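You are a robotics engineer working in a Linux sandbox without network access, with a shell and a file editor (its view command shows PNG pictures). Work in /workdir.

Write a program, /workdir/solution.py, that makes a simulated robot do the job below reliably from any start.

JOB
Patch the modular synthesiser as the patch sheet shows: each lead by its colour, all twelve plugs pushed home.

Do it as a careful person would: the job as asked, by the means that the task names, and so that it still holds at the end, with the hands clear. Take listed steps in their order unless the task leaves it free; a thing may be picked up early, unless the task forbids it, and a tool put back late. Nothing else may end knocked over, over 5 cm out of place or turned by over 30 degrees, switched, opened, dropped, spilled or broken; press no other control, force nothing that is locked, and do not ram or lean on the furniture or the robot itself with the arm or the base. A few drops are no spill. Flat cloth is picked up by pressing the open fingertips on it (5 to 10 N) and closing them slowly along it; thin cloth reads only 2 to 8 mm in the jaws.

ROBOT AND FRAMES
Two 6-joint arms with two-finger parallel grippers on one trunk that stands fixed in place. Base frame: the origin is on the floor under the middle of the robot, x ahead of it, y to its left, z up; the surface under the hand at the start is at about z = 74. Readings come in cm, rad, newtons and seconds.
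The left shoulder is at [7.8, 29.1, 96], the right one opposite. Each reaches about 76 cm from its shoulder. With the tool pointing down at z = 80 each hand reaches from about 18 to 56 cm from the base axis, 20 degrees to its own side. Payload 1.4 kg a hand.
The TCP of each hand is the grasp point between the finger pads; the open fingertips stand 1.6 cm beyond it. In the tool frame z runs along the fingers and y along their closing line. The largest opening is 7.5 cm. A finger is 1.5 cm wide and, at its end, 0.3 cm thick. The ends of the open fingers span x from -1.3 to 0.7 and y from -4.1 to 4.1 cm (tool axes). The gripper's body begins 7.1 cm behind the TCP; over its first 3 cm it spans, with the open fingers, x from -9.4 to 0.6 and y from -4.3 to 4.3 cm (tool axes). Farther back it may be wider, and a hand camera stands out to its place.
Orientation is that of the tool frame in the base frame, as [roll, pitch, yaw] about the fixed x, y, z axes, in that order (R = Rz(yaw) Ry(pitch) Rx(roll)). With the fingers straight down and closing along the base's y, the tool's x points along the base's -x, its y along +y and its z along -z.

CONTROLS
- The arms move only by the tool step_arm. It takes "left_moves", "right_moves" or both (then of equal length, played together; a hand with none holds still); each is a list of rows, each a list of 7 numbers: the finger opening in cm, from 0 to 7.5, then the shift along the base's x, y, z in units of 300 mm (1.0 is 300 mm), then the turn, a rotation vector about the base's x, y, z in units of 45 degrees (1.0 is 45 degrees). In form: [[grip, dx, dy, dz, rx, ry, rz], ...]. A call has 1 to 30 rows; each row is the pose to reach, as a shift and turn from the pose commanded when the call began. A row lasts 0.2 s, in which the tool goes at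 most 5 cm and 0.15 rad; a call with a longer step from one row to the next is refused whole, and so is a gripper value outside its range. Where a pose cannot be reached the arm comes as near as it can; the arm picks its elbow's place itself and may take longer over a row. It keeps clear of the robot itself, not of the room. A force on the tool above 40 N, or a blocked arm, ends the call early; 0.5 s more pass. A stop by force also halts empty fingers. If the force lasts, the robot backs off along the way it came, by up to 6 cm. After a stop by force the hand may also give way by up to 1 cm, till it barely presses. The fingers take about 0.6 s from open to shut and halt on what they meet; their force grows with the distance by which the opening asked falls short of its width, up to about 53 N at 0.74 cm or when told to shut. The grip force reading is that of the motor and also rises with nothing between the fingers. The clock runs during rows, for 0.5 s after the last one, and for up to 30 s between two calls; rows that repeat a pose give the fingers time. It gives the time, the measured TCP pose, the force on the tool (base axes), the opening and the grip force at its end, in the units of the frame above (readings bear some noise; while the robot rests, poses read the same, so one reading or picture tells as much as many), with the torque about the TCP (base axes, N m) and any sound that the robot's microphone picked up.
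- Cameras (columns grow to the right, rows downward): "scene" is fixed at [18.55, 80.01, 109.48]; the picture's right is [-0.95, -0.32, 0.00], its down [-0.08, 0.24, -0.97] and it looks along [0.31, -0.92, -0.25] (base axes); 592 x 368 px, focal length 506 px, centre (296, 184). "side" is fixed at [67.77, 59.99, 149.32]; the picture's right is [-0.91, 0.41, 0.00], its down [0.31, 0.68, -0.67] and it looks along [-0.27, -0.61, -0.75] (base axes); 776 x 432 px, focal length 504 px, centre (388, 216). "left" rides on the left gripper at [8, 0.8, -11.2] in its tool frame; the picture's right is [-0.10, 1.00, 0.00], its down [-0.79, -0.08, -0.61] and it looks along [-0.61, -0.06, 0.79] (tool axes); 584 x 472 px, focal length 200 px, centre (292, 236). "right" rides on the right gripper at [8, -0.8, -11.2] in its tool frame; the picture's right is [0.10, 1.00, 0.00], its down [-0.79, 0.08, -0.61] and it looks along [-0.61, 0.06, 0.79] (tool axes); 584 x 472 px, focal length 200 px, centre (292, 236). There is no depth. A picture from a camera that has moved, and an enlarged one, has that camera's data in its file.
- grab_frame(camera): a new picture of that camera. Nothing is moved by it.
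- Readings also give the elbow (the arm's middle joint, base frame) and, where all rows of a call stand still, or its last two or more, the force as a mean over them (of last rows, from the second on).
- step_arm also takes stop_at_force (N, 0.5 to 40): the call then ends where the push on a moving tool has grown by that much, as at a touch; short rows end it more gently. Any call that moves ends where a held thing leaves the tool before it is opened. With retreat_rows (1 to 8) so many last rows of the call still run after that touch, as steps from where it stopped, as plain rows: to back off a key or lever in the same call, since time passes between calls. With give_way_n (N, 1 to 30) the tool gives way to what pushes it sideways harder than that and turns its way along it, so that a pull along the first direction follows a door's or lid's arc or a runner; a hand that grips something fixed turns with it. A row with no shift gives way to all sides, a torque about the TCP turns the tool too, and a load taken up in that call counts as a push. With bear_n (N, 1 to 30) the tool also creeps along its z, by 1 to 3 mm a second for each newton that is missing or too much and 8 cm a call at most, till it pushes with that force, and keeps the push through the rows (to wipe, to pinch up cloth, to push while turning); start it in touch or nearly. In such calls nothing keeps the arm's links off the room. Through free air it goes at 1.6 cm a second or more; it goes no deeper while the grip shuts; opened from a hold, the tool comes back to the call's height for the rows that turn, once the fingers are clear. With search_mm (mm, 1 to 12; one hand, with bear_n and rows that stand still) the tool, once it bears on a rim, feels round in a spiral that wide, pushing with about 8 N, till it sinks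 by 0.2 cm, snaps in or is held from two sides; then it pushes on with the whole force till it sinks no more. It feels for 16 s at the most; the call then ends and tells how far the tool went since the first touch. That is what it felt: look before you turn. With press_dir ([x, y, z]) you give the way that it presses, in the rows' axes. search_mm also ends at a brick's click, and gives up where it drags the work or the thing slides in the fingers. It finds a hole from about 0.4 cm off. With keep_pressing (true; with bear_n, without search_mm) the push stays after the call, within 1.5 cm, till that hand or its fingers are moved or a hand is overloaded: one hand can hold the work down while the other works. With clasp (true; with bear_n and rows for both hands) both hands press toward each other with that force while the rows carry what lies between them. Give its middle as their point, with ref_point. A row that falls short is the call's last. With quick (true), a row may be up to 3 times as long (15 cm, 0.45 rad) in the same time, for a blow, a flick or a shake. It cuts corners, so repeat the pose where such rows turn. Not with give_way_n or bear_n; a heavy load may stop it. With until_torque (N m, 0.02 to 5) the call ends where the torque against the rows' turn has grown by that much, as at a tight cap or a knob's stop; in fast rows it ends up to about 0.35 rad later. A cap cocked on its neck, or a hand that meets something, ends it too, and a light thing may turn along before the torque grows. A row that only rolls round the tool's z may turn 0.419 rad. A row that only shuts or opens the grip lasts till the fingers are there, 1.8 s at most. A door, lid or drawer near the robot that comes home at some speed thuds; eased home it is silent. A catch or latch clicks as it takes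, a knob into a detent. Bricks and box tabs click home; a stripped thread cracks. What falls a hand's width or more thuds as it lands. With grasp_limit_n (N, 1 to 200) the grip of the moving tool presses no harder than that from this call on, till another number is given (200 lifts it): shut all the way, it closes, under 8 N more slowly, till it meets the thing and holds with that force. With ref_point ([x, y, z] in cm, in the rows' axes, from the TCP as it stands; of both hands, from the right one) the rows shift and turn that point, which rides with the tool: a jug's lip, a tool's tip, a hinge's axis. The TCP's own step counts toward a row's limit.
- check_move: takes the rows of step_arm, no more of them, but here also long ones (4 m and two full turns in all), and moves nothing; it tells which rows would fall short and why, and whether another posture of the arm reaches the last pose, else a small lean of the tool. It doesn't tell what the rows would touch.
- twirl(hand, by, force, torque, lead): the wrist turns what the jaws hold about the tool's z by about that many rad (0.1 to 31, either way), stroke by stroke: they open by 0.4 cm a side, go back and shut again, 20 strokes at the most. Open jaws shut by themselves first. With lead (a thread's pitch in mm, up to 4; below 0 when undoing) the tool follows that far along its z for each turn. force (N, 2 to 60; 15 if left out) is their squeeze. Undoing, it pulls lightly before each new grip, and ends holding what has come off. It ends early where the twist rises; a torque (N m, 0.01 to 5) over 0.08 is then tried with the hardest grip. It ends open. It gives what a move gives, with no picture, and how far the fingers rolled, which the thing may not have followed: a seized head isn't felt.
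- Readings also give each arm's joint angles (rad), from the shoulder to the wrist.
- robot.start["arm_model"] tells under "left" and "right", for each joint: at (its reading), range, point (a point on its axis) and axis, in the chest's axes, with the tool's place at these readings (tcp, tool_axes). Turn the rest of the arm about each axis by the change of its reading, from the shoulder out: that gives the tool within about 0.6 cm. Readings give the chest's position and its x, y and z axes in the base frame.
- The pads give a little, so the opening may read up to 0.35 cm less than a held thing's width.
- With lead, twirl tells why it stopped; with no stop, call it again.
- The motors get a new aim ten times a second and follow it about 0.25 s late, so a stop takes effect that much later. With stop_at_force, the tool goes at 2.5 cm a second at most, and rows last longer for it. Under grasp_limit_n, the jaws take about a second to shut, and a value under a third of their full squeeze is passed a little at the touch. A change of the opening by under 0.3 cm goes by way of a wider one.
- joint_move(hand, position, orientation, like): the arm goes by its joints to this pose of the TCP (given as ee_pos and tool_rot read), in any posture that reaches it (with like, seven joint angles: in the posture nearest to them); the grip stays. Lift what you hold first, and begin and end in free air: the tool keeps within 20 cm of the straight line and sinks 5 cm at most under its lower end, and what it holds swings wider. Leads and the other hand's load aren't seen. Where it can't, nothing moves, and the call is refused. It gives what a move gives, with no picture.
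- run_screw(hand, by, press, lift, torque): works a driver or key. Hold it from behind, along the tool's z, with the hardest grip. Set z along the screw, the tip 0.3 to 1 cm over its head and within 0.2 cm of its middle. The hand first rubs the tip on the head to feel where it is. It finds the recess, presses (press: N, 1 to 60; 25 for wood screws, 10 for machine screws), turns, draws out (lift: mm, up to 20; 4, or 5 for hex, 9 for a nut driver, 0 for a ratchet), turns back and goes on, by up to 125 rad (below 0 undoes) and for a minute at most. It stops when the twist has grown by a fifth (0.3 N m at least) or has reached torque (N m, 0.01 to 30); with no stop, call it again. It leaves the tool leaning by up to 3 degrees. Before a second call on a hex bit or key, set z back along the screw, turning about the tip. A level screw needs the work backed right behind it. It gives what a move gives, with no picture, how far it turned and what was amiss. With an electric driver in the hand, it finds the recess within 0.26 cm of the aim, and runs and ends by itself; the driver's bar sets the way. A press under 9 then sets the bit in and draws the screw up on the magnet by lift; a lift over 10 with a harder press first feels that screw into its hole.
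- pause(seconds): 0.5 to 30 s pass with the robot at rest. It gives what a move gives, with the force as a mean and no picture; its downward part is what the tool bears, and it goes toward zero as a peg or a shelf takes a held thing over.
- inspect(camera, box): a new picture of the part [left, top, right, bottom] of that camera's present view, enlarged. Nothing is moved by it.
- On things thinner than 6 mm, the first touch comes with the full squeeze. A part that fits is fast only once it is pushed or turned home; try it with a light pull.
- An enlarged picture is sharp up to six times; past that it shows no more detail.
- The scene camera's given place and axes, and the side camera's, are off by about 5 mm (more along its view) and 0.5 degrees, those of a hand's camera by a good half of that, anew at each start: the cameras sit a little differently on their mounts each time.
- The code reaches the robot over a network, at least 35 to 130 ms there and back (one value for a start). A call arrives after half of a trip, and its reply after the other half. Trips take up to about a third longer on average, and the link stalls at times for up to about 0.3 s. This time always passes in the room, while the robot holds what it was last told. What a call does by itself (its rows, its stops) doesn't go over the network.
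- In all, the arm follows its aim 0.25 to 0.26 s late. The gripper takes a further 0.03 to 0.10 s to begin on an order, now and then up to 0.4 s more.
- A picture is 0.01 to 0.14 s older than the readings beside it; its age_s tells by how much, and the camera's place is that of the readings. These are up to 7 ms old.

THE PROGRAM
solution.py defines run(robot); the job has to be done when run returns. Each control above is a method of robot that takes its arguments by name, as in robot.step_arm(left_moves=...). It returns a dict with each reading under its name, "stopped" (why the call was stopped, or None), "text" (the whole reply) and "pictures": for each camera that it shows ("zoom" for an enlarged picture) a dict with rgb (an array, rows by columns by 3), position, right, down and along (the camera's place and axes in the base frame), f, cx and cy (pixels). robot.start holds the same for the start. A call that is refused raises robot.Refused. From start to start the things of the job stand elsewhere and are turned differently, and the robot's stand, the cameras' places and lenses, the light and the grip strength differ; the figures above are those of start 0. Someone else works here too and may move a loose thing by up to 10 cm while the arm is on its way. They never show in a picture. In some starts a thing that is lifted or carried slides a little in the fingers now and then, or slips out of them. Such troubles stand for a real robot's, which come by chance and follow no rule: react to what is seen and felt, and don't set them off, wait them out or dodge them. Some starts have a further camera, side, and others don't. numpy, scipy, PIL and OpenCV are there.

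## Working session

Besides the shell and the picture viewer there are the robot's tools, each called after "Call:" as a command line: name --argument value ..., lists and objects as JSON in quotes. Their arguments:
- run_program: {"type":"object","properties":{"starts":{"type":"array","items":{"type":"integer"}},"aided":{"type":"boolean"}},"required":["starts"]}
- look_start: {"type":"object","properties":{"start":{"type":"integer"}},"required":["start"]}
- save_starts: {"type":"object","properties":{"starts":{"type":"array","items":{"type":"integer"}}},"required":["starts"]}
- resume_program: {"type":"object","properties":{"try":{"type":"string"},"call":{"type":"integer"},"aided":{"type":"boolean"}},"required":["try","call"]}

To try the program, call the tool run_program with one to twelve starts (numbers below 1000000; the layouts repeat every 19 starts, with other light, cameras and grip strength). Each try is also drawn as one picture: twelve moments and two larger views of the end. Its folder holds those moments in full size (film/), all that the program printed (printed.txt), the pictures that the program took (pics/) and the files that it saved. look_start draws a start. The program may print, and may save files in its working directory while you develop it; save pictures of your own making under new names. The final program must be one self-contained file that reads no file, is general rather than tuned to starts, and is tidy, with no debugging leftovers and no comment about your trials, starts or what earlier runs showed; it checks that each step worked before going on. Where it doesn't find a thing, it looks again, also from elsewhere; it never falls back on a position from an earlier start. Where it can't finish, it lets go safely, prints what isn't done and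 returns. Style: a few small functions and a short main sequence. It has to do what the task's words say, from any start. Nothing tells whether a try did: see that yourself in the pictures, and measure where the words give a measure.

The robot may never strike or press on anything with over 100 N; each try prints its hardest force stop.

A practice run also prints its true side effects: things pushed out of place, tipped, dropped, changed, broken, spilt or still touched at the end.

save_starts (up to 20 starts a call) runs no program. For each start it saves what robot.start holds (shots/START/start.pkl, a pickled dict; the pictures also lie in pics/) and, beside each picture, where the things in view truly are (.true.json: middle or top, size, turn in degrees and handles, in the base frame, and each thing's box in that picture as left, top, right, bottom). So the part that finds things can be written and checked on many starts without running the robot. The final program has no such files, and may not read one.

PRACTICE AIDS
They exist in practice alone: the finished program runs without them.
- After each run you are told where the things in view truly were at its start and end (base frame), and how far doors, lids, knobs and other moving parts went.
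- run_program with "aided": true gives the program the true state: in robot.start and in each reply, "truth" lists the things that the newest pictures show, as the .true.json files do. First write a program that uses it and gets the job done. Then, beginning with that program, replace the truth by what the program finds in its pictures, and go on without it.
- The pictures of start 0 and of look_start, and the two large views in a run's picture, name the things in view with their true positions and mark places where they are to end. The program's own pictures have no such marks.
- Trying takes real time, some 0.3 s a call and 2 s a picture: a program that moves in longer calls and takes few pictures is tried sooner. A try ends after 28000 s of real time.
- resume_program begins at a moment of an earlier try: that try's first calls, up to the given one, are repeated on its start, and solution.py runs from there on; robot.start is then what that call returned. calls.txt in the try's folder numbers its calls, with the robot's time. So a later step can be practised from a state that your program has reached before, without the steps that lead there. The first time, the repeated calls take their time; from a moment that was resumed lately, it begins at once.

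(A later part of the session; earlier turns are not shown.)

```bash
cd /workdir; ls; wc -l src/*.py; cat src/a_geom.py src/b_pic.py
```

```text
__pycache__
dev
notes.txt
old
pics
runs
shots
solution.py
src
start0
view
  182 src/a_geom.py
  193 src/b_pic.py
  187 src/b_plug.py
  265 src/c_arm.py
  296 src/d_plan.py
   50 src/dev.py
  152 src/e_find.py
  340 src/f_work.py
 1665 total
"""Patch the modular synthesiser as its patch sheet shows.

Lengths are in cm. Work is planned in the synth frame: the origin lies on the panel in the middle of the rear row
of jacks, x points to the rear, y to the left and z up.
"""
from contextlib import suppress
from dataclasses import dataclass, replace
from itertools import chain

import cv2
import numpy as np
from scipy.spatial.transform import Rotation

X, Y, Z = np.eye(3)
HANDS = ("left", "right")

# The patch: each lead's hue (degrees), length, and two jacks, in an order in which no plug bars the way to a later one.
LEADS = {"orange": (24, 22, "FILTER OUT", "AMP IN"), "red": (1.5, 22, "SEQ PITCH", "OSC PITCH"),
         "yellow": (49, 28, "ENV GATE", "SEQ GATE"), "blue": (223.5, 32, "OSC PULSE", "FILTER IN"),
         "green": (136, 24, "LFO SINE", "FILTER CUTOFF"), "purple": (264, 34, "ENV OUT", "AMP LEVEL")}

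# The synthesiser.
MODULES = {"SEQ": ("CLOCK", "PITCH", "GATE"), "OSC": ("PITCH", "PULSE", "SINE"), "ENV": ("GATE", "PEAK", "OUT"),
           "LFO": ("RESET", "RAMP", "SINE"), "FILTER": ("IN", "OUT", "CUTOFF"), "AMP": ("IN", "OUT", "LEVEL")}
JACKS = {f"{module} {name}": np.array([x, 17.5 - 7 * m + y, 0.0])
         for m, (module, names) in enumerate(MODULES.items())
         for name, (x, y) in zip(names, ((0, 1.75), (0, -1.75), (-3.4, 0)))}
DARK_MODULES = (0, 3)
PANEL_FRONT, PANEL_REAR = -5.52, 7.93
CASE = (-5.8, -22.3, -9), (8.1, 22.3, 0)
TABLE = -5.0
TABLE_HEIGHT = 74.0

# A plug's pose has z along the pin and its origin FACE behind the front face. The profile is the radius by z.
FACE, PIN_LENGTH, PLUG_RADIUS = 1.0, 1.4, 0.6
TIP = (FACE + PIN_LENGTH) * Z
PLUG_PROFILE = ((-2.45, -2.4, -1.62, -1.6, -1.2, FACE), (0.2, 0.265, 0.38, 0.45, 0.6, 0.6))
LOOSE = 0.25  # a plug that stands higher than this above the panel is not home
ROUNDS = 2

# The arms.
SHOULDERS = {"left": np.array([6.0, 30.0, 96.0]), "right": np.array([6.0, -30.0, 96.0])}
SHOULDER_OFFSET, UPPER_ARM, FOREARM, FOREARM_BEND, WRIST_LINK = 2.0, 26.4, 25.225, 0.2402, 7.4
WRIST_TO_TCP = np.array([4.4, 0.0, 16.63])
FINGERTIP = np.array([0.125, 0.0, 1.6])
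JOINT_LOW = np.array([-2.5, -1.5, 0.47, -1.51, -1.35, -2.03])
JOINT_HIGH = np.array([2.5, 2.0, 3.02, 1.51, 1.35, 2.03])
EASY_LOW, EASY_HIGH = JOINT_LOW + [0, 0, 0.08, 0.11, 0, 0], JOINT_HIGH - [0, 0, 0, 0.11, 0, 0]  # for passing through
SLACK = np.array([0.005, 0.0135, 0.009, 0.006, 0.008, 0.0065])  # rad by which friction keeps each joint behind its aim
STIFFNESS = np.array([8000, 8000, 8000, 1000, 1000, 1000])  # N cm / rad


# ---------------------------------------------------------------- geometry

def norm(v):
    return np.linalg.norm(v, axis=-1)


def unit(v):
    return v / (norm(v)[..., None] + 1e-12)


def dot(a, b):
    return (a * b).sum(-1)


def heading(angle):
    return np.stack([np.cos(angle), np.sin(angle), 0 * angle], -1)


def turn(rotvec):
    return Rotation.from_rotvec(rotvec).as_matrix()


def rotvec(R):
    return Rotation.from_matrix(R).as_rotvec()


@dataclass
class Pose:
    """A position and three axes (the columns of R), or a stack of such."""
    p: np.ndarray
    R: np.ndarray

    def __matmul__(self, other):
        return Pose(self.p + (self.R @ other.p[..., None])[..., 0], self.R @ other.R)

    def __getitem__(self, index):
        return Pose(self.p[index], self.R[index])

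    def inverse(self):
        back = np.swapaxes(self.R, -1, -2)
        return Pose(-(back @ self.p[..., None])[..., 0], back)

    def outer(self, points):
        return points @ np.swapaxes(self.R, -1, -2) + self.p[..., None, :]

    def inner(self, points):
        return (points - self.p[..., None, :]) @ self.R

    def shifted(self, by):
        p = self.p + by
        return Pose(p, np.broadcast_to(self.R, p.shape + (3,)))

    def twisted(self, twist):
        """Turned about its own position by twist[:3], then shifted by twist[3:]."""
        return Pose(self.p + twist[..., 3:], turn(twist[..., :3]) @ self.R)

    def twist_to(self, other):
        return np.concatenate([rotvec(other.R @ np.swapaxes(self.R, -1, -2)), other.p - self.p], -1)


def pointing(p, z):
    """Poses at p with their z along the given directions."""
    p, z = np.broadcast_arrays(p, unit(z))
    x = unit(np.cross(np.where(abs(z[..., 2:]) < 0.95, Z, X), z))
    return Pose(p, np.stack([x, np.cross(z, x), z], -1))


def aligned(plug, other):
    """The pose `other`, spun about its z to be as like `plug` as can be."""
    a, b = plug.R[:, 2], other.R[:, 2]
    return Pose(other.p, turn(unit(np.cross(a, b)) * np.arctan2(norm(np.cross(a, b)), a @ b)) @ plug.R)


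def home_pose(jack):
    return pointing(JACKS[jack] + FACE * Z, -Z)


def joint_angles(hand, tool):
    """The joint angles for tool poses in the base frame. Where one is out of reach, the arm comes out straight."""
    x, y, z = np.moveaxis(tool.R, -1, 0)
    wrist = tool.p - tool.R @ WRIST_TO_TCP - SHOULDERS[hand]
    swing = np.arctan2(wrist[..., 1], wrist[..., 0])
    out, side = heading(swing), heading(swing + np.pi / 2)
    pitch = np.arctan2(dot(z, out), z[..., 2]) % (2 * np.pi)
    hinge = np.sin(pitch)[..., None] * Z - np.cos(pitch)[..., None] * out
    r = norm(wrist[..., :2]) - SHOULDER_OFFSET - WRIST_LINK * np.sin(pitch)
    h = wrist[..., 2] - WRIST_LINK * np.cos(pitch)
    bend = np.arccos(np.clip((r * r + h * h - UPPER_ARM ** 2 - FOREARM ** 2) / (2 * UPPER_ARM * FOREARM), -1, 1))
    lift = np.arctan2(r, h) - np.arctan2(FOREARM * np.sin(bend), UPPER_ARM + FOREARM * np.cos(bend))
    return np.stack([swing, lift, bend + FOREARM_BEND, pitch - lift - bend - FOREARM_BEND,
                     np.arcsin(np.clip(dot(z, side), -1, 1)), np.arctan2(dot(y, hinge), -dot(x, hinge))], -1)


def joint_margin(q):
    return np.minimum(q - JOINT_LOW, JOINT_HIGH - q).min(-1)


def limited(q, low=JOINT_LOW, high=JOINT_HIGH):
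    """Joint angles cut to their ranges. An arm that is too straight bends without turning away."""
    return np.clip(q + np.maximum(low[2] - q[..., 2:3], 0) * [0, -0.49, 1, -0.51, 0, 0], low, high)


def arm_chain(hand, q):
    """For joint angles: a point on each joint's axis, each axis, and the tool's pose, in the base frame."""
    swing, lift, elbow, nod, yaw, roll = np.moveaxis(q[..., None], -2, 0)
    out, side = heading(swing[..., 0]), heading(swing[..., 0] + np.pi / 2)

    def link(pitch):
        return np.sin(pitch) * out + np.cos(pitch) * Z

    pitch = lift + elbow + nod
    steps = [SHOULDERS[hand] + 0 * out, SHOULDER_OFFSET * out, UPPER_ARM * link(lift),
             FOREARM * link(lift + elbow - FOREARM_BEND), WRIST_LINK * link(pitch), 0 * out]
    points = np.cumsum(np.stack(steps, -2), -2)
    hinge = link(pitch - np.pi / 2)
    z = np.cos(yaw) * link(pitch) + np.sin(yaw) * side
    x = np.sin(roll) * np.cross(hinge, z) - np.cos(roll) * hinge
    R = np.stack([x, np.cross(z, x), z], -1)
    axes = np.stack([Z + 0 * out, side, side, side, hinge, z], -2)
    return points, axes, Pose(points[..., -1, :] + R @ WRIST_TO_TCP, R)


def box_distance(points, low, high):
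    beyond = np.maximum(np.float32(low) - points, points - np.float32(high))
    return norm(np.maximum(beyond, 0)) + np.minimum(beyond.max(-1), 0)


def grid(*axes):
    """Every combination of the values, one a row."""
    return np.stack(np.meshgrid(*axes, indexing="ij"), -1).reshape(-1, len(axes)).astype(float)

# ---------------------------------------------------------------- pictures

@dataclass
class Picture:
    rgb: np.ndarray
    pose: Pose
    f: float
    centre: np.ndarray
    white: np.ndarray = 1.0

    @staticmethod
    def of(data):
        axes = Rotation.from_matrix(np.stack([data["right"], data["down"], data["along"]], 1)).as_matrix()
        return Picture(np.asarray(data["rgb"]), Pose(np.array(data["position"], float), axes), data["f"],
                       np.array([data["cx"], data["cy"]]))

    @property
    def size(self):
        return np.array(self.rgb.shape[1::-1])

    def pixels(self, points, pose=None):
        seen = (pose or self.pose).inner(points)
        return np.where(seen[..., 2:] > 1, self.centre + self.f * seen[..., :2] / np.maximum(seen[..., 2:], 1), -1e4)

    def rays(self, pixels):
        """The ways from the camera through pixels, each 1 cm deep."""
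        return np.concatenate([(pixels - self.centre) / self.f, 1 + 0 * pixels[..., :1]], -1) @ self.pose.R.T

    def scale(self, point):
        """Pixels per cm at a point."""
        return self.f / dot(point - self.pose.p, self.pose.R[:, 2])

    def shows(self, pixels, border=0):
        return ((pixels > border) & (pixels < self.size - border)).all(-1)

    def normals(self, points, tangents, outward):
        """The picture's unit normals to edges that run along `tangents`, on the side of `outward`."""
        here = self.pixels(points)
        normal = unit((self.pixels(points + 0.01 * tangents) - here)[:, ::-1] * [1, -1])
        return normal * np.sign(dot(self.pixels(points + 0.01 * outward) - here, normal))[:, None]


def sample(image, pixels):
    grid = (pixels.reshape(-1, pixels.shape[-2], 2) - 0.5).astype(np.float32)
    return cv2.remap(image, grid, None, cv2.INTER_LINEAR).reshape(pixels.shape[:-1] + image.shape[2:])


def blur(image, sigma):
    return cv2.GaussianBlur(image, (0, 0), sigma)


def nearest_edge(image, pixels, normals, reach, mask=None):
    """Along each normal, the place of the nearest strong rise of a grey image, and the rise there.

    With a mask, the image is in colour, and any change of it counts where the mask rises.
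    """
    steps = np.arange(-reach - 1, reach + 1.1, 0.5)
    places = pixels[:, None] + steps[:, None] * normals[:, None]
    profile = sample(image, places)
    rise, steps, places = profile[:, 2:] - profile[:, :-2], steps[1:-1], places[:, 1:-1]
    if mask is not None:
        inside, outside = (sample(mask, places + gap * normals[:, None]) for gap in (3, -3))
        rise = norm(rise) * np.clip(3 * (inside - outside), 0, 1)
    best = np.clip(np.argmax(rise * np.exp(-0.22 * (steps / reach) ** 2), 1), 1, len(steps) - 2)
    before, peak, after = (rise[np.arange(len(best)), best + k] for k in (-1, 0, 1))
    is_peak = (peak >= before) & (peak >= after)
    offset = steps[best] + is_peak * 0.25 * (before - after) / np.minimum(before - 2 * peak + after, -1e-6)
    return pixels + offset[:, None] * normals, np.maximum(peak, 0) * is_peak


def robust_fit(errors, x, prior, weights, tolerance):
    """Minimise errors(x), in pixels, with a Gaussian prior about 0; gives x, its covariance and the errors."""
    for _ in range(4):
        e = errors(x + np.vstack([0 * x, 1e-4 * np.eye(len(x))]))
        slope, e = (e[1:] - e[0]).T / 1e-4, e[0]
        w = 4 * weights / (1 + (e / tolerance) ** 2)
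        covariance = np.linalg.inv(slope.T @ (slope * w[:, None]) + np.linalg.inv(prior))
        x = x - covariance @ (slope.T @ (w * e) + np.linalg.solve(prior, x))
    return x, covariance, e


def random_search(score, prior, blurs):
    """The offset with the best score(offsets, blur), sought among ever closer samples of a Gaussian prior."""
    rng, x, spread = np.random.default_rng(0), np.zeros(len(prior)), prior
    for k, sigma in enumerate(blurs):
        samples = rng.multivariate_normal(x, spread, 500 if k else 2000)
        best = samples[np.argsort(-score(samples, sigma))[:25]]
        x = best[:8 if k else 1].mean(0)
        spread = 0.7 * (best - x).T @ (best - x) / len(best) + 0.2 * spread
    return x


# ---------------------------------------------------------------- seeing the panel

def panel_edges():
    """Points on the panel's edges, the direction to the brighter side of each, and its weight (1 for printed circles)."""
    edges = []

    def circle(x, y, radius, sign, count):
        edges.extend([*(np.array([x, y, 0]) + radius * e), *(sign * e), 1.0]
                     for e in heading(np.arange(count) * 2 * np.pi / count))

    for m in range(len(MODULES)):
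        y, sign = 17.5 - 7 * m, -1 if m in DARK_MODULES else 1
        for x, dy in ((0, 1.75), (0, -1.75), (-3.4, 0)):
            circle(x, y + dy, 0.22, 1, 8)
            circle(x, y + dy, 0.53, sign, 12)
        for x, dy in ((7.5, 2.71), (7.5, -2.71), (-5.085, 2.71), (-5.085, -2.71)):
            circle(x, y + dy, 0.225, sign, 6)
        if sign > 0:
            edges.extend([PANEL_FRONT, y + dy, 0, *X, 0.7] for dy in np.arange(-3, 3.1, 0.5))
            edges.extend([PANEL_REAR, y + dy, 0, *-X, 0.2] for dy in np.arange(-3, 3.1, 0.5))
    for y, sign in ((14, -1), (0, 1), (-7, -1), (-21, 1)):
        edges.extend([x, y, 0, *(sign * Y), 0.7] for x in np.arange(-5.2, 7.8, 0.4))
    edges = np.array(edges)
    return edges[:, :3], edges[:, 3:6], edges[:, 6]


def locate_camera(picture, prior, blind=None):
    """The twist that corrects the picture's pose so that the panel's edges fit, with its covariance; or None."""
    points, brighter, weights = panel_edges()
    keep = picture.shows(picture.pixels(points), 4)
    if blind is not None:
        keep &= sample(blind, picture.pixels(points)) == 0
    if keep.sum() < 60:
        return None
    points, brighter, weights = points[keep], brighter[keep], weights[keep]
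    normals = picture.normals(points, np.cross(brighter, Z), brighter)
    grey = np.log(picture.rgb.astype(np.float32).mean(2) + 25)

    def pixels(twists):
        return picture.pixels(points, picture.pose.twisted(twists))

    def score(twists, sigma):
        slope = np.dstack(np.gradient(blur(grey, sigma))[::-1]) * np.float32(2.5 * sigma)
        return dot(sample(slope / (norm(slope)[..., None] + 0.25), pixels(twists)), normals) @ weights

    doubt = np.median(pixels(np.random.default_rng(0).multivariate_normal(np.zeros(6), prior, 30)).std(0))
    twist = random_search(score, prior, np.geomspace(max(1.5, doubt / 5), 1.2, 9 if doubt > 6 else 4))
    smooth = blur(grey, 0.8)
    for reach in (5, 3, 2, 2):
        found, rise = nearest_edge(smooth, pixels(twist), normals, reach)
        usable = (rise > 0.03) & picture.shows(found, 4)
        twist, covariance, errors = robust_fit(lambda t: dot(pixels(t) - found, normals), twist, 4 * prior,
                                               usable * weights * np.minimum(rise / 0.1, 1), reach / 4)
    fitting = usable & (abs(errors) < 0.8)
    circles = weights == 1
    note('panel', int(fitting[circles].sum()), int(circles.sum()), int(fitting[~circles].sum()), int((~circles).sum()), 'doubt %.1f' % doubt, np.degrees(twist[:3]), twist[3:])  # DEV
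    if fitting[circles].sum() < max(30, 0.25 * circles.sum()):
        return None
    return twist, covariance


def flat_pose(x, y, yaw):
    return Pose(np.stack([x, y, 0 * x + TABLE_HEIGHT - TABLE], -1), turn(np.multiply.outer(yaw, Z)))


def likely_synth_poses(picture):
    """The poses in the base frame at which the picture best matches the modules' pattern of dark and light."""
    points = grid([-5, -2, 1.5, 7.3], np.arange(-20.1, 21, 1.75), [0])
    pattern = np.where(np.isin((21 - points[:, 1]) // 7, DARK_MODULES), -1.0, 1.0)
    pattern = unit(pattern - pattern.mean())
    grey = blur(np.log(picture.rgb.astype(np.float32).mean(2) + 25), 1.0)

    def match(places):
        seen = sample(grey, picture.pixels(flat_pose(*places.T).outer(points)))
        seen -= seen.mean(1, keepdims=True)
        return seen @ pattern / (norm(seen) + 1)

    places = grid(np.arange(25, 80, 2), np.arange(-60, 60, 2), np.arange(-1.6, 1.6, 0.08))
    scores = np.concatenate([match(part) for part in np.array_split(places, 20)])
    for _ in range(3):
        rough = places[np.argmax(scores)]
        scores[norm((places - rough) / [6, 6, 0.3]) < 1] = -1
        yield flat_pose(*rough + random_search(lambda by, _: match(rough + by), np.diag([1, 1, 0.04]) ** 2, range(4)))


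def placement_doubt(picture):
    """The covariance of a picture's twist while the synth's pose is known only roughly."""
    lever = np.eye(6)
    lever[3:, :3] = np.cross(np.eye(3), picture.pose.p).T
    return lever @ np.diag([0.008, 0.008, 0.02, 0.6, 0.8, 0.6]) ** 2 @ lever.T


def grey_tint(picture):
    """The tint with which the picture shows the grey table and the panel."""
    points = grid(np.arange(-21, 8), np.arange(-21, 22), [0])
    points[points[:, 0] < -6, 2] = TABLE
    pixels = picture.pixels(points)
    colours = sample(picture.rgb, pixels[picture.shows(pixels)]) + 1.0
    colours = colours[colours.min(1) >= np.median(colours.min(1))]
    return np.median(colours / colours.mean(1, keepdims=True), 0)
```

```bash
cd /workdir; cat src/b_plug.py src/c_arm.py
```

```text
# ---------------------------------------------------------------- seeing plugs

# Where a plug's outline is looked at: six points on the front face, then a pair on the sides at each z.
OUTLINE_Z = np.repeat([0.75, 0.55, 0.35, 0.1, -0.15, -0.4, -0.7, -1.0, -1.4, -1.8, -2.0, -2.25, -2.7, -3.1], 2)
WHOLE = np.ones(6 + len(OUTLINE_Z), bool)
BESIDE_JAWS = np.r_[WHOLE[:6], abs(OUTLINE_Z + 0.5) > 0.8]


@dataclass
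class Fit:
    """A plug's pose, the covariance of its twist, and how well each point of its outline fits, from 0 to 1."""
    plug: Pose
    covariance: np.ndarray
    fitting: np.ndarray

    def shows(self, points):
        return self.fitting.sum() >= points and self.fitting[:6].sum() >= 1.8

    def merit(self):
        """How well the outline fits, less for a loose plug that would point up, sink into the ground or float."""
        pin = self.plug.R[:, 2]
        afloat = self.plug.p[2] - ground_under(self.plug.p) - resting_height(pin)
        return self.fitting.sum() - 10 * max(pin[2], 0) - min(max(-2 * afloat, afloat), 3)


def colour_mask(picture, colour, strict=False):
    """How surely each pixel has a lead's colour, from 0 to 1. A strict mask leaves out wood, a pale orange."""
    hue = LEADS[colour][0]
    hsv = cv2.cvtColor(blur(picture.rgb.astype(np.float32), 0.7) / np.float32(picture.white), cv2.COLOR_RGB2HSV)
    off = abs((hsv[..., 0] - hue + 180) % 360 - 180)
    saturation = hsv[..., 1] * np.interp(hsv[..., 2], (0, 25, 70, 160, 220), (0, 0.8, 0.92, 0.97, 1.3))
    ramp = (0.42, 0.7) if strict and colour == "orange" else (0.28, 0.5) if hue < 60 else (0.22, 0.42)
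    mask = np.clip(((11 if hue < 60 else 22) - off) / 4 + 0.5, 0, 1) * np.float32(np.interp(saturation, ramp, (0, 1)))
    highlight = cv2.getStructuringElement(cv2.MORPH_ELLIPSE, (3 + 2 * int(min(picture.f, 1200) / 160),) * 2)
    return np.where(hsv[..., 2] > 110, cv2.morphologyEx(mask, cv2.MORPH_CLOSE, highlight), mask)


def plug_outline(plug, eye):
    """Points on plugs' outlines as seen from `eye`, and the outward way at each."""
    pin, view = plug.R[..., None, :, 2], unit(plug.p - eye)[..., None, :]
    slant, across = dot(pin, view)[..., None], unit(np.cross(pin, view))
    away, ahead = np.cross(across, pin) * np.sign(slant), unit(pin - slant * view)
    sine, rounding = np.outer([0.52, 0.7, 0.86], [1, -1]).reshape(-1, 1), 0.12
    cosine = np.sqrt(1 - sine ** 2)
    face_out = unit(sine * abs(slant) * across + cosine * ahead)
    face = (FACE - rounding) * pin + (PLUG_RADIUS - rounding) * (sine * across - cosine * away) + rounding * face_out
    z = OUTLINE_Z[:, None]
    radius = np.interp(z, *PLUG_PROFILE)
    taper = (radius - np.interp(z - 0.01, *PLUG_PROFILE)) / 0.01
    cosine = np.minimum(taper * abs(slant) / np.sqrt(1.0001 - slant ** 2), 0.9)
    radial = np.resize([1, -1], z.shape) * np.sqrt(1 - cosine ** 2) * across + cosine * away
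    return (plug.p[..., None, :] + np.concatenate([face, z * pin + radius * radial], -2),
            np.concatenate([face_out, unit(radial - taper * pin)], -2))


def outline_contrast(picture, mask, plugs, gap):
    """How much higher the mask is `gap` inside the plugs' outlines than outside, at each point of them."""
    points, outward = plug_outline(plugs, picture.pose.p)
    return sample(mask, picture.pixels(points - gap * outward)) - sample(mask, picture.pixels(points + gap * outward))


def stands_out(picture, colour, plug):
    """Whether the colour ends at a plug's outline, as it doesn't on a box of that colour."""
    points, outward = plug_outline(plug, picture.pose.p)
    return sample(colour_mask(picture, colour, strict=True), picture.pixels(points + 0.45 * outward)).mean() < 0.18


def ground_under(points):
    return np.where(box_distance(points * [1, 1, 0], *CASE) < 0.5, 0, TABLE)


def resting_height(pins):
    """How high above the ground plugs rest with their pins pointing these ways."""
    sine = -pins[..., 2]
    cosine = np.sqrt(1.0001 - sine ** 2)
    return np.maximum(PLUG_RADIUS * cosine + 0.9 * abs(sine), 0.17 * cosine + (FACE + PIN_LENGTH) * sine)


def in_work_area(points):
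    return ((points > [-32, -36, TABLE - 3]) & (points < [24, 36, 8])).all(-1)


def guess_plugs(picture, colour):
    """Rough poses of what may be plugs, the likeliest first. They are sought where the colour is thickest."""
    mask, eye = colour_mask(picture, colour, strict=True), picture.pose.p
    thickness = blur(cv2.distanceTransform(np.uint8(mask > 0.6), cv2.DIST_L2, 5), 1.0)
    peaks = (thickness > picture.f / 170) & (thickness >= cv2.dilate(thickness, np.ones((9, 9), np.uint8)))
    pins = unit(heading(np.arange(24) * np.pi / 12) - np.array([0, 0.4, 1, 2.5])[:, None, None] * Z).reshape(-1, 3)
    soft, found = blur(mask, max(0.6, picture.f / 300)), []
    for ray, half_width in zip(picture.rays(np.argwhere(peaks)[:, ::-1] + 0.5), thickness[peaks]):
        by_size = PLUG_RADIUS * picture.f / (half_width + 0.7)
        depths = (np.array([[TABLE], [0]]) + resting_height(pins) - eye[2]) / min(ray[2], -1e-3)
        depths = np.vstack([depths, by_size + 0 * depths[0]])[..., None] + np.zeros(3)
        places = eye + depths[..., None] * ray + np.array([-0.3, 0.2, 0.7])[:, None] * pins[:, None]
        some = in_work_area(places) & (abs(np.log(np.maximum(depths, 1) / by_size)) < 0.4)
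        if some.any():
            plugs = pointing(places[some], np.broadcast_to(pins[:, None], places.shape)[some])
            contrast = outline_contrast(picture, soft, plugs, 0.22)
            parts = np.stack([part.mean(1) for part in np.split(contrast, [6, 22], 1)])
            afloat = abs(plugs.p[:, 2] - ground_under(plugs.p) - resting_height(plugs.R[..., 2]))
            end_on = abs(plugs.R[..., 2] @ unit(ray)) > 0.88
            scores = (parts.sum(0) + parts.min(0)) / 4 - 0.03 * afloat - end_on
            found.append((scores.max(), plugs[np.argmax(scores)]))
    guesses = []
    for score, plug in sorted(found, key=lambda item: -item[0]):
        if score > 0.42 and all(norm(np.cross(plug.p - other.p, unit(plug.p - eye))) > 2 for other in guesses):
            guesses.append(plug)
            plug.score = score  # DEV
            note('guess %s %.2f' % (colour, score), plug.p, plug.R[:, 2])  # DEV
    return guesses


def snap_outline(picture, mask, guess, prior, visible, twist):
    """Draw a plug's outline, from `twist` of a guess on, to the edges of the masked colour."""
    smooth, scale = blur(picture.rgb.astype(np.float32), 0.8), picture.scale(guess.p)
    slop = 0.5 + 0.02 * scale

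    def pixels(twists):
        return picture.pixels(plug_outline(guess.twisted(twists), picture.pose.p)[0])

    for reach in np.maximum(2, np.round(np.array([0.3, 0.15, 0.07, 0.04]) * scale)):
        points, outward = plug_outline(guess.twisted(twist), picture.pose.p)
        inward = unit(picture.pixels(points - 0.01 * outward) - picture.pixels(points))
        found, rise = nearest_edge(smooth, picture.pixels(points), inward, reach, mask)
        usable = visible & (rise > 3) & picture.shows(found, 3)
        twist, covariance, errors = robust_fit(lambda t: dot(pixels(t) - found, inward), twist, prior,
                                               usable * 0.15, max(slop, reach / 4))
    return Fit(guess.twisted(twist), covariance, usable * np.exp(-0.5 * (errors / slop) ** 2))


def fit_plug(picture, colour, guess, prior, visible=WHOLE):
    """Fit a plug's outline near a guess whose twist has the covariance `prior`."""
    mask, scale, inverse = colour_mask(picture, colour), picture.scale(guess.p), np.linalg.inv(prior)

    def score(twists, sigma):
        contrast = outline_contrast(picture, blur(mask, max(sigma * scale, 0.7)), guess.twisted(twists), 1.3 * sigma)
        return contrast @ np.where(visible, 1, 0.3) + contrast[:, :6].sum(1) - 0.2 * dot(twists @ inverse, twists)

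    fit = snap_outline(picture, mask, guess, prior, visible, random_search(score, prior, np.geomspace(0.2, 0.07, 5)))
    fitlog(picture, colour, guess, prior, fit)  # DEV
    return fit


def fit_loose_plug(picture, colour, guess, doubt, earlier=None):
    """Fit a plug at whichever slant to the view suits best.

    One that lies flat, within `doubt` of the ground, is preferred, and so is one that points as it did `earlier`.
    """
    eye, mask = picture.pose.p, colour_mask(picture, colour)
    first = fit_plug(picture, colour, guess, spread(0.2, 0.3, 1.5, guess.p - eye))
    view, pin = unit(first.plug.p - eye), first.plug.R[:, 2]
    ahead, face = unit(pin - (pin @ view) * view), first.plug.p + FACE * pin
    fits = [(0, first)]
    for slant in np.radians([-50, -22, 22, 50]):
        pin = np.cos(slant) * ahead + np.sin(slant) * view
        fit = snap_outline(picture, mask, pointing(face - FACE * pin, pin), spread(0.25, 0.3, 2, view), WHOLE, np.zeros(6))
        fits.append((0, fit))
    if earlier and earlier.R[:, 2] @ pin > 0:
        same = pointing(face - FACE * earlier.R[:, 2], earlier.R[:, 2])
        fits.append((1.5, snap_outline(picture, mask, same, spread(0.04, 0.3, 2, view), WHOLE, np.zeros(6))))
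    for ground in (TABLE, 0):
        pin = unit(ahead - ahead[2] / min(view[2], -0.05) * view)
        flat = pointing(face + (ground + PLUG_RADIUS - face[2]) / min(view[2], -0.05) * view - FACE * pin, pin)
        if norm(flat.p - first.plug.p) < 6 and ground_under(flat.p) == ground:
            fit = snap_outline(picture, mask, flat, np.diag([0.015, 0.015, 0.3, 2, 2, doubt]) ** 2, WHOLE, np.zeros(6))
            fits.append((4 - abs(fit.plug.R[2, 2]) / 0.05 - abs(fit.plug.p[2] - flat.p[2]) / (2 * doubt), fit))
    note('   starts', ' '.join('%.0f(%.2f,%.1f)' % (m + f.merit(), f.plug.R[2, 2], f.plug.p[2]) for m, f in fits))  # DEV
    best = max(fits, key=lambda item: item[0] + item[1].merit())[1]
    fitlog(picture, colour, guess, None, best)  # DEV
    return best


def spread(angle, shift, depth=0.0, view=Z):
    """A twist's covariance: `angle` and `shift` every way, and `depth` more along `view`."""
    covariance = np.diag([angle] * 3 + [shift] * 3) ** 2
    covariance[3:, 3:] += depth ** 2 * np.outer(unit(view), unit(view))
    return covariance


def held_spread(tool, plug):
    """The covariance of a held plug's twist: it may have slid and turned between the jaws, but hardly across them."""
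    closing = tool.R[:, 1]
    covariance = spread(0.025, 0.25, 0.25, plug.R[:, 2])
    covariance[:3, :3] += 0.13 ** 2 * np.outer(closing, closing)
    return covariance


# ---------------------------------------------------------------- the arms

BODY, NECK = (-0.15, 1.1), (-2.8, 0.45)  # where the jaws can take a plug: its z, and their width on it
PLAY = 1.1  # how much wider the jaws open
OPEN = BODY[1] + PLAY
TIPS = 12


class Trouble(Exception):
    """A step did not work."""


def gripper_spheres(hand, opening):
    """Spheres (x, y, z, radius) that outline the gripper in the tool frame; the first TIPS are on its fingertips.

    An open fingertip has a radius below zero, as it may rest on what a plug lies on.
    """
    spheres = [(x, side * (gap / 2 + 0.3), 1.6, radius) for gap, radius in ((min(opening - PLAY, BODY[1]), 0), (opening, -0.3))
               for x in (-0.45, 0.7) for side in (1, -1)]
    for z in (0.5, -0.6, -1.6, -2.6, -3.6, -4.8, -6):
        back = np.interp(z, (-4.8, -3.1, 1.6), (-9.5, -5, -0.45))
        thickness = np.interp(z, (-5.3, -1, 1.6), (2.1, 0.65, 0.3))
        spheres += [(x, side * (opening / 2 + thickness), z, 0)
                    for x in np.linspace(back, 0.7, 2 + int(-back / 2)) for side in (1, -1)]
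    spheres += [(*point, 0.2) for point in grid(np.linspace(-9.4, 0.6, 5), np.linspace(-4.3, 4.3, 4), [-7.1])]
    spheres += [(*point, 0.2) for point in grid([-9.4, -4.4, 0.6], [-4.3, 4.3], [-8.5, -10])]
    spheres += [(-4.4, 0, -12, 3.3), (-4.4, 0, -17, 6)]
    side = 0.8 if hand == "left" else -0.8
    return np.float32(spheres + [(1.5, side, -11.2, 0.7), (4.5, side, -11.2, 0.7), (8, side, -11.2, 1.6)])


def gravity_torques(points, axes, tool):
    """Roughly what the arm's weight puts on its second to fifth joint, in N m."""
    masses = ((1.4, points[..., 1:3, :].mean(-2), 2), (1.0, points[..., 2:4, :].mean(-2), 3),
              (0.9, points[..., 4, :], 4), (0.7, tool.p - 7 * tool.R[..., 2], 6))
    return np.stack([sum(0.098 * kg * dot(axes[..., j, :], np.cross(Z, centre - points[..., j, :]))
                         for kg, centre, link in masses if link > j) for j in range(1, 5)], -1)


class Arm:
    """One arm, moved in the synth frame.

    The motors' readings are off by joint offsets, sag and a shift, and the camera sits askew on its mount. A Kalman
    filter learns these errors from each picture of the panel; its last six values take what is left, and fade as the
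    arm moves.
    """
    OFFSETS, SAG, SHIFT, MOUNT, REST = slice(0, 6), slice(6, 10), slice(10, 13), slice(13, 19), slice(19, 25)
    PRIOR = np.repeat([0.04, 0.002, 0.01, 1.2, 0.006, 0.25, 0.004, 0.12], [6, 3, 1, 3, 3, 3, 3, 3])

    def __init__(self, rig, hand):
        self.rig, self.hand = rig, hand
        self.lens = Picture.of(rig.robot.start["pictures"][hand])
        self.mount = self.reading().inverse() @ self.lens.pose
        self.errors, self.doubt = np.zeros(len(self.PRIOR)), np.diag(self.PRIOR ** 2)
        self.aim, self.slack = self.joints(), SLACK.copy()
        self.opening, self.looks, self.grip = 7.5, 0, None

    def reading(self):
        return Pose(np.array(self.rig.state[f"{self.hand}_ee_pos"]),
                    Rotation.from_euler("xyz", self.rig.state[f"{self.hand}_tool_rot"]).as_matrix())

    def joints(self):
        return joint_angles(self.hand, self.reading())

    def width(self):
        return self.rig.state[f"{self.hand}_gripper_width"]

    def joint_errors(self, q):
        sag = self.errors[self.SAG] * gravity_torques(*arm_chain(self.hand, q))
        return self.errors[self.OFFSETS] + sag @ np.eye(6)[1:5]

    def tool_error(self):
        return self.errors[self.REST] + np.r_[0, 0, 0, self.errors[self.SHIFT]]

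    def pose(self, q=None):
        """The tool's true pose at these joint readings (by default the present ones)."""
        q = self.joints() if q is None else q
        return self.rig.synth.inverse() @ arm_chain(self.hand, q + self.joint_errors(q))[2].twisted(self.tool_error())

    def joints_for(self, tool):
        """What the joints read when the tool truly is at these poses."""
        q = joint_angles(self.hand, (self.rig.synth @ tool).twisted(-self.tool_error()))
        return q - self.joint_errors(q - self.errors[self.OFFSETS])

    def camera(self, tool=None):
        return (tool or self.pose()) @ self.mount.twisted(self.errors[self.MOUNT])

    def error_slopes(self):
        """How each error twists the camera."""
        q = self.joints()
        points, axes, tool = arm_chain(self.hand, q + self.joint_errors(q))
        lens = (tool @ self.mount).p
        joints = np.hstack([axes, np.cross(axes, lens - points)]).T
        rest = np.eye(6)
        rest[3:, :3] = np.cross(np.eye(3), lens - tool.p).T
        slopes = [joints, joints[:, 1:5] * gravity_torques(points, axes, tool), np.eye(6)[:, 3:],
                  np.kron(np.eye(2), tool.R), rest]
        return np.kron(np.eye(2), self.rig.synth.R.T) @ np.hstack(slopes)

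    def camera_doubt(self):
        """The covariance of the camera's twist."""
        slopes = self.error_slopes()
        return slopes @ self.doubt @ slopes.T

    def blind(self):
        """The part of the camera's picture that the gripper hides."""
        spheres, mask = gripper_spheres(self.hand, self.opening)[:-5, :3], np.zeros(self.lens.size[::-1], np.float32)
        for part in (spheres[:, 1] > 0, spheres[:, 1] < 0, spheres[:, 2] < -7):
            outline = np.int32(self.lens.pixels(spheres[part], self.mount))
            cv2.fillConvexPoly(mask, cv2.convexHull(np.vstack([outline, outline + np.int32([0, 30])])), 1)
        return mask

    def zoom(self, at=None, radius=None):
        picture = self.rig.photograph(self.hand, replace(self.lens, pose=self.camera()), at, radius)
        relog(replace(picture, pose=self.camera()), '')  # DEV
        return replace(picture, pose=self.camera())

    def look(self):
        """A picture, and whether the panel was found in it; the arm's errors are learnt from that."""
        picture, slopes, expected = self.zoom(), self.error_slopes(), self.camera_doubt()
        found = picture.pose.p[2] > 2.5 and locate_camera(picture, expected + spread(0.002, 0.05), self.blind())
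        if found:
            gain = self.doubt @ slopes.T @ np.linalg.inv(expected + 4 * found[1] + 1e-8 * np.eye(6))
            self.errors += gain @ found[0]
            self.doubt -= gain @ slopes @ self.doubt
            self.doubt = (self.doubt + self.doubt.T) / 2
            self.looks += 1
            picture.pose = self.camera()
        if found and picture.pose.p[2] > 15:
            picture.white = self.lens.white = grey_tint(picture)
        relog(picture, 'located' if found else 'UNLOCATED')  # DEV
        return picture, bool(found)

    def play(self, rows, opening=None):
        """Play rows of joint angles; tells why the call was stopped, if it was."""
        self.opening = self.opening if opening is None else opening
        twists = arm_chain(self.hand, self.aim)[2].twist_to(arm_chain(self.hand, np.array(rows))[2])
        moves = np.column_stack([np.full(len(rows), self.opening), twists[:, 3:] / 30, twists[:, :3] / (np.pi / 4)])
        before = self.reading()
        self.rig.state = self.rig.robot.step_arm(**{f"{self.hand}_moves": moves.tolist()})
        stopped = self.rig.state["stopped"]
        self.rig.snaps += "snap" in str(self.rig.state.get("heard"))
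        self.aim = self.joints() if stopped else rows[-1]
        moved = before.twist_to(self.reading())
        fade = np.ones(len(self.PRIOR))
        fade[self.REST] = np.exp(-norm(moved[:3]) / 0.8 - norm(moved[3:]) / 20 - 0.01)
        self.errors *= fade
        self.doubt = self.doubt * np.outer(fade, fade) + np.diag((1 - fade ** 2) * self.PRIOR ** 2)
        played(self, len(rows))  # DEV
        return stopped

    def halt(self):
        """Make the present pose the commanded one."""
        state, self.aim = self.rig.state, self.joints()
        position, orientation, like = (list(state[f"{self.hand}_{name}"]) for name in ("ee_pos", "tool_rot", "joint angles"))
        with suppress(self.rig.robot.Refused):
            self.rig.state = self.rig.robot.joint_move(hand=self.hand, position=position, orientation=orientation, like=like)
            note('HALTED', 1e3 * (self.aim - self.joints()), self.rig.state['clock'] - state['clock'], self.rig.state['stopped'])  # DEV

    def behind(self, q):
        """How far the tool is from where it would be at these joint angles; a rad counts as 10 cm."""
        twist = arm_chain(self.hand, q)[2].twist_to(self.reading())
        return norm(twist[3:]) + 10 * norm(twist[:3])

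    def steer(self, aims, speed=4.0, hold=0, leash=np.inf):
        """Lead the aim through these joint angles, by `speed` cm a row at most, and keep it for `hold` rows.

        Tells whether the arm came along, without a stop and within `leash` of its aim.
        """
        aims = np.vstack([self.aim, aims])
        fine = np.vstack([np.linspace(a, b, 10, endpoint=False) for a, b in zip(aims, aims[1:])] + [aims[-1]])
        tools = arm_chain(self.hand, fine)[2]
        steps = tools[:-1].twist_to(tools[1:])
        times = np.r_[0, np.cumsum(np.maximum(norm(steps[:, :3]) / 0.135, norm(steps[:, 3:]) / speed) + 1e-6)]
        ticks = np.r_[np.linspace(0, times[-1], int(np.ceil(times[-1])) + 1)[1:], [times[-1]] * hold]
        rows = np.column_stack([np.interp(ticks, times, angles) for angles in fine.T])
        for part in np.array_split(rows, (len(rows) + 19) // 20):
            if self.play(part):
                return False
            if self.behind(self.aim) > leash:
                note('ASTRAY %.1f' % self.behind(self.aim), self.aim, self.joints())  # DEV
                self.halt()
                return False
        return True

    def leading(self, path):
        """Aims for a path of joint angles: each ahead of its joint by what the friction holds that back."""
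        path = np.vstack([self.joints(), path])
        ahead = [np.clip(self.aim - path[0], -self.slack, self.slack)]
        for move in np.diff(path, axis=0):
            ahead.append(np.where(abs(move) > 0.0015, self.slack * np.sign(move), ahead[-1]))
        return (path + ahead)[1:]

    def follow(self, path, speed=4.0, hold=1):
        """Go through joint angles. From how far the arm then falls short, its load and friction are learnt."""
        aims = self.leading(path)
        if not self.steer(aims, speed, hold, leash=4.6):
            raise Trouble(f"the {self.hand} arm was held up on its way")
        if (abs(path[-1] - self.joints()) > SLACK + 0.006).any():
            note('  rest', 1e3 * (path[-1] - self.joints()))  # DEV
            self.play([self.aim])
        short = path[-1] - self.joints()
        self.aim = self.aim - short / max(1.5, self.behind(path[-1]) / 1.1)
        self.slack += 0.15 * np.clip(short, -0.004, 0.004) * np.sign(aims[-1] - path[-1])
        self.slack = np.clip(self.slack, 0.4 * SLACK, 1.6 * SLACK)
        note('   short', 1e3 * short, 'slack', 1e3 * self.slack)  # DEV

    def move(self, goal, speed=2.0, hold=1):
        """Go straight to a pose."""
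        start = self.pose()
        twist = start.twist_to(goal)
        shares = np.linspace(0, 1, 2 + int(norm(twist[3:]) / 2.5 + norm(twist[:3]) / 0.2))[1:]
        self.follow(limited(self.joints_for(start.twisted(np.outer(shares, twist)))), speed, hold)

    def settle(self, goal, tolerance, tries):
        """Go to a nearby pose, again and again until the fingertips rest within `tolerance` of their place."""
        for k in range(tries):
            self.move(goal, speed=1.5)
            miss = (self.pose().outer(FINGERTIP[None]) - goal.outer(FINGERTIP[None]))[0]
            note('settle', k, -miss, np.degrees(self.pose().twist_to(goal)[:3]))  # DEV
            if norm(miss * [1, 1, 0.6]) < tolerance:
                break

    def pushing_aim(self, tool, force):
        """The aim with which the soft joints hold the tool at a pose while it pushes down with `force`."""
        q = self.joints_for(tool)
        points, axes, at = arm_chain(self.hand, q)
        return q - force * np.cross(axes, at.outer(FINGERTIP[None]) - points)[..., 2] / STIFFNESS

    def set_opening(self, opening):
        self.play([self.aim], opening)
        return self.width()


class Rig:
    """The robot, its last readings, and what is known of the synth."""

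    def __init__(self, robot):
        self.robot, self.state = robot, robot.start
        self.synth = None  # its pose in the base frame
        self.fixed = None  # the name of the fixed camera that found it, and its view
        self.seated = {}  # jack: the colour of the plug in it
        self.arms = [Arm(self, hand) for hand in HANDS]
        self.busy = None  # the arm that is over the table
        self.lying = dict.fromkeys(LEADS, np.zeros((0, 3)))  # colour: where that lead was seen before the synth
        self.snaps = self.failures = 0
        self.random = np.random.default_rng(0)

    def jacks_of(self, colour):
        return [jack for jack, held in self.seated.items() if held == colour]

    def photograph(self, camera, view, at=None, radius=None):
        """A picture from a camera whose whole `view` is known, enlarged to show `radius` around the point `at`."""
        if at is None:
            reply = self.robot.grab_frame(camera=camera)
        else:
            half = view.size * np.clip(radius * view.scale(at) / view.size.min(), 1 / 12, 1 / 2)
            middle = np.clip(view.pixels(at[None])[0], half, view.size - half)
            box = [int(round(edge)) for edge in (*(middle - half), *(middle + half))]
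            reply = self.robot.inspect(camera=camera, box=box)
        data = reply["pictures"][camera if at is None else "zoom"]
        tapped(reply); keep(camera, replace(Picture.of(data), pose=view.pose, white=view.white))  # DEV
        return replace(Picture.of(data), pose=view.pose, white=view.white)
```

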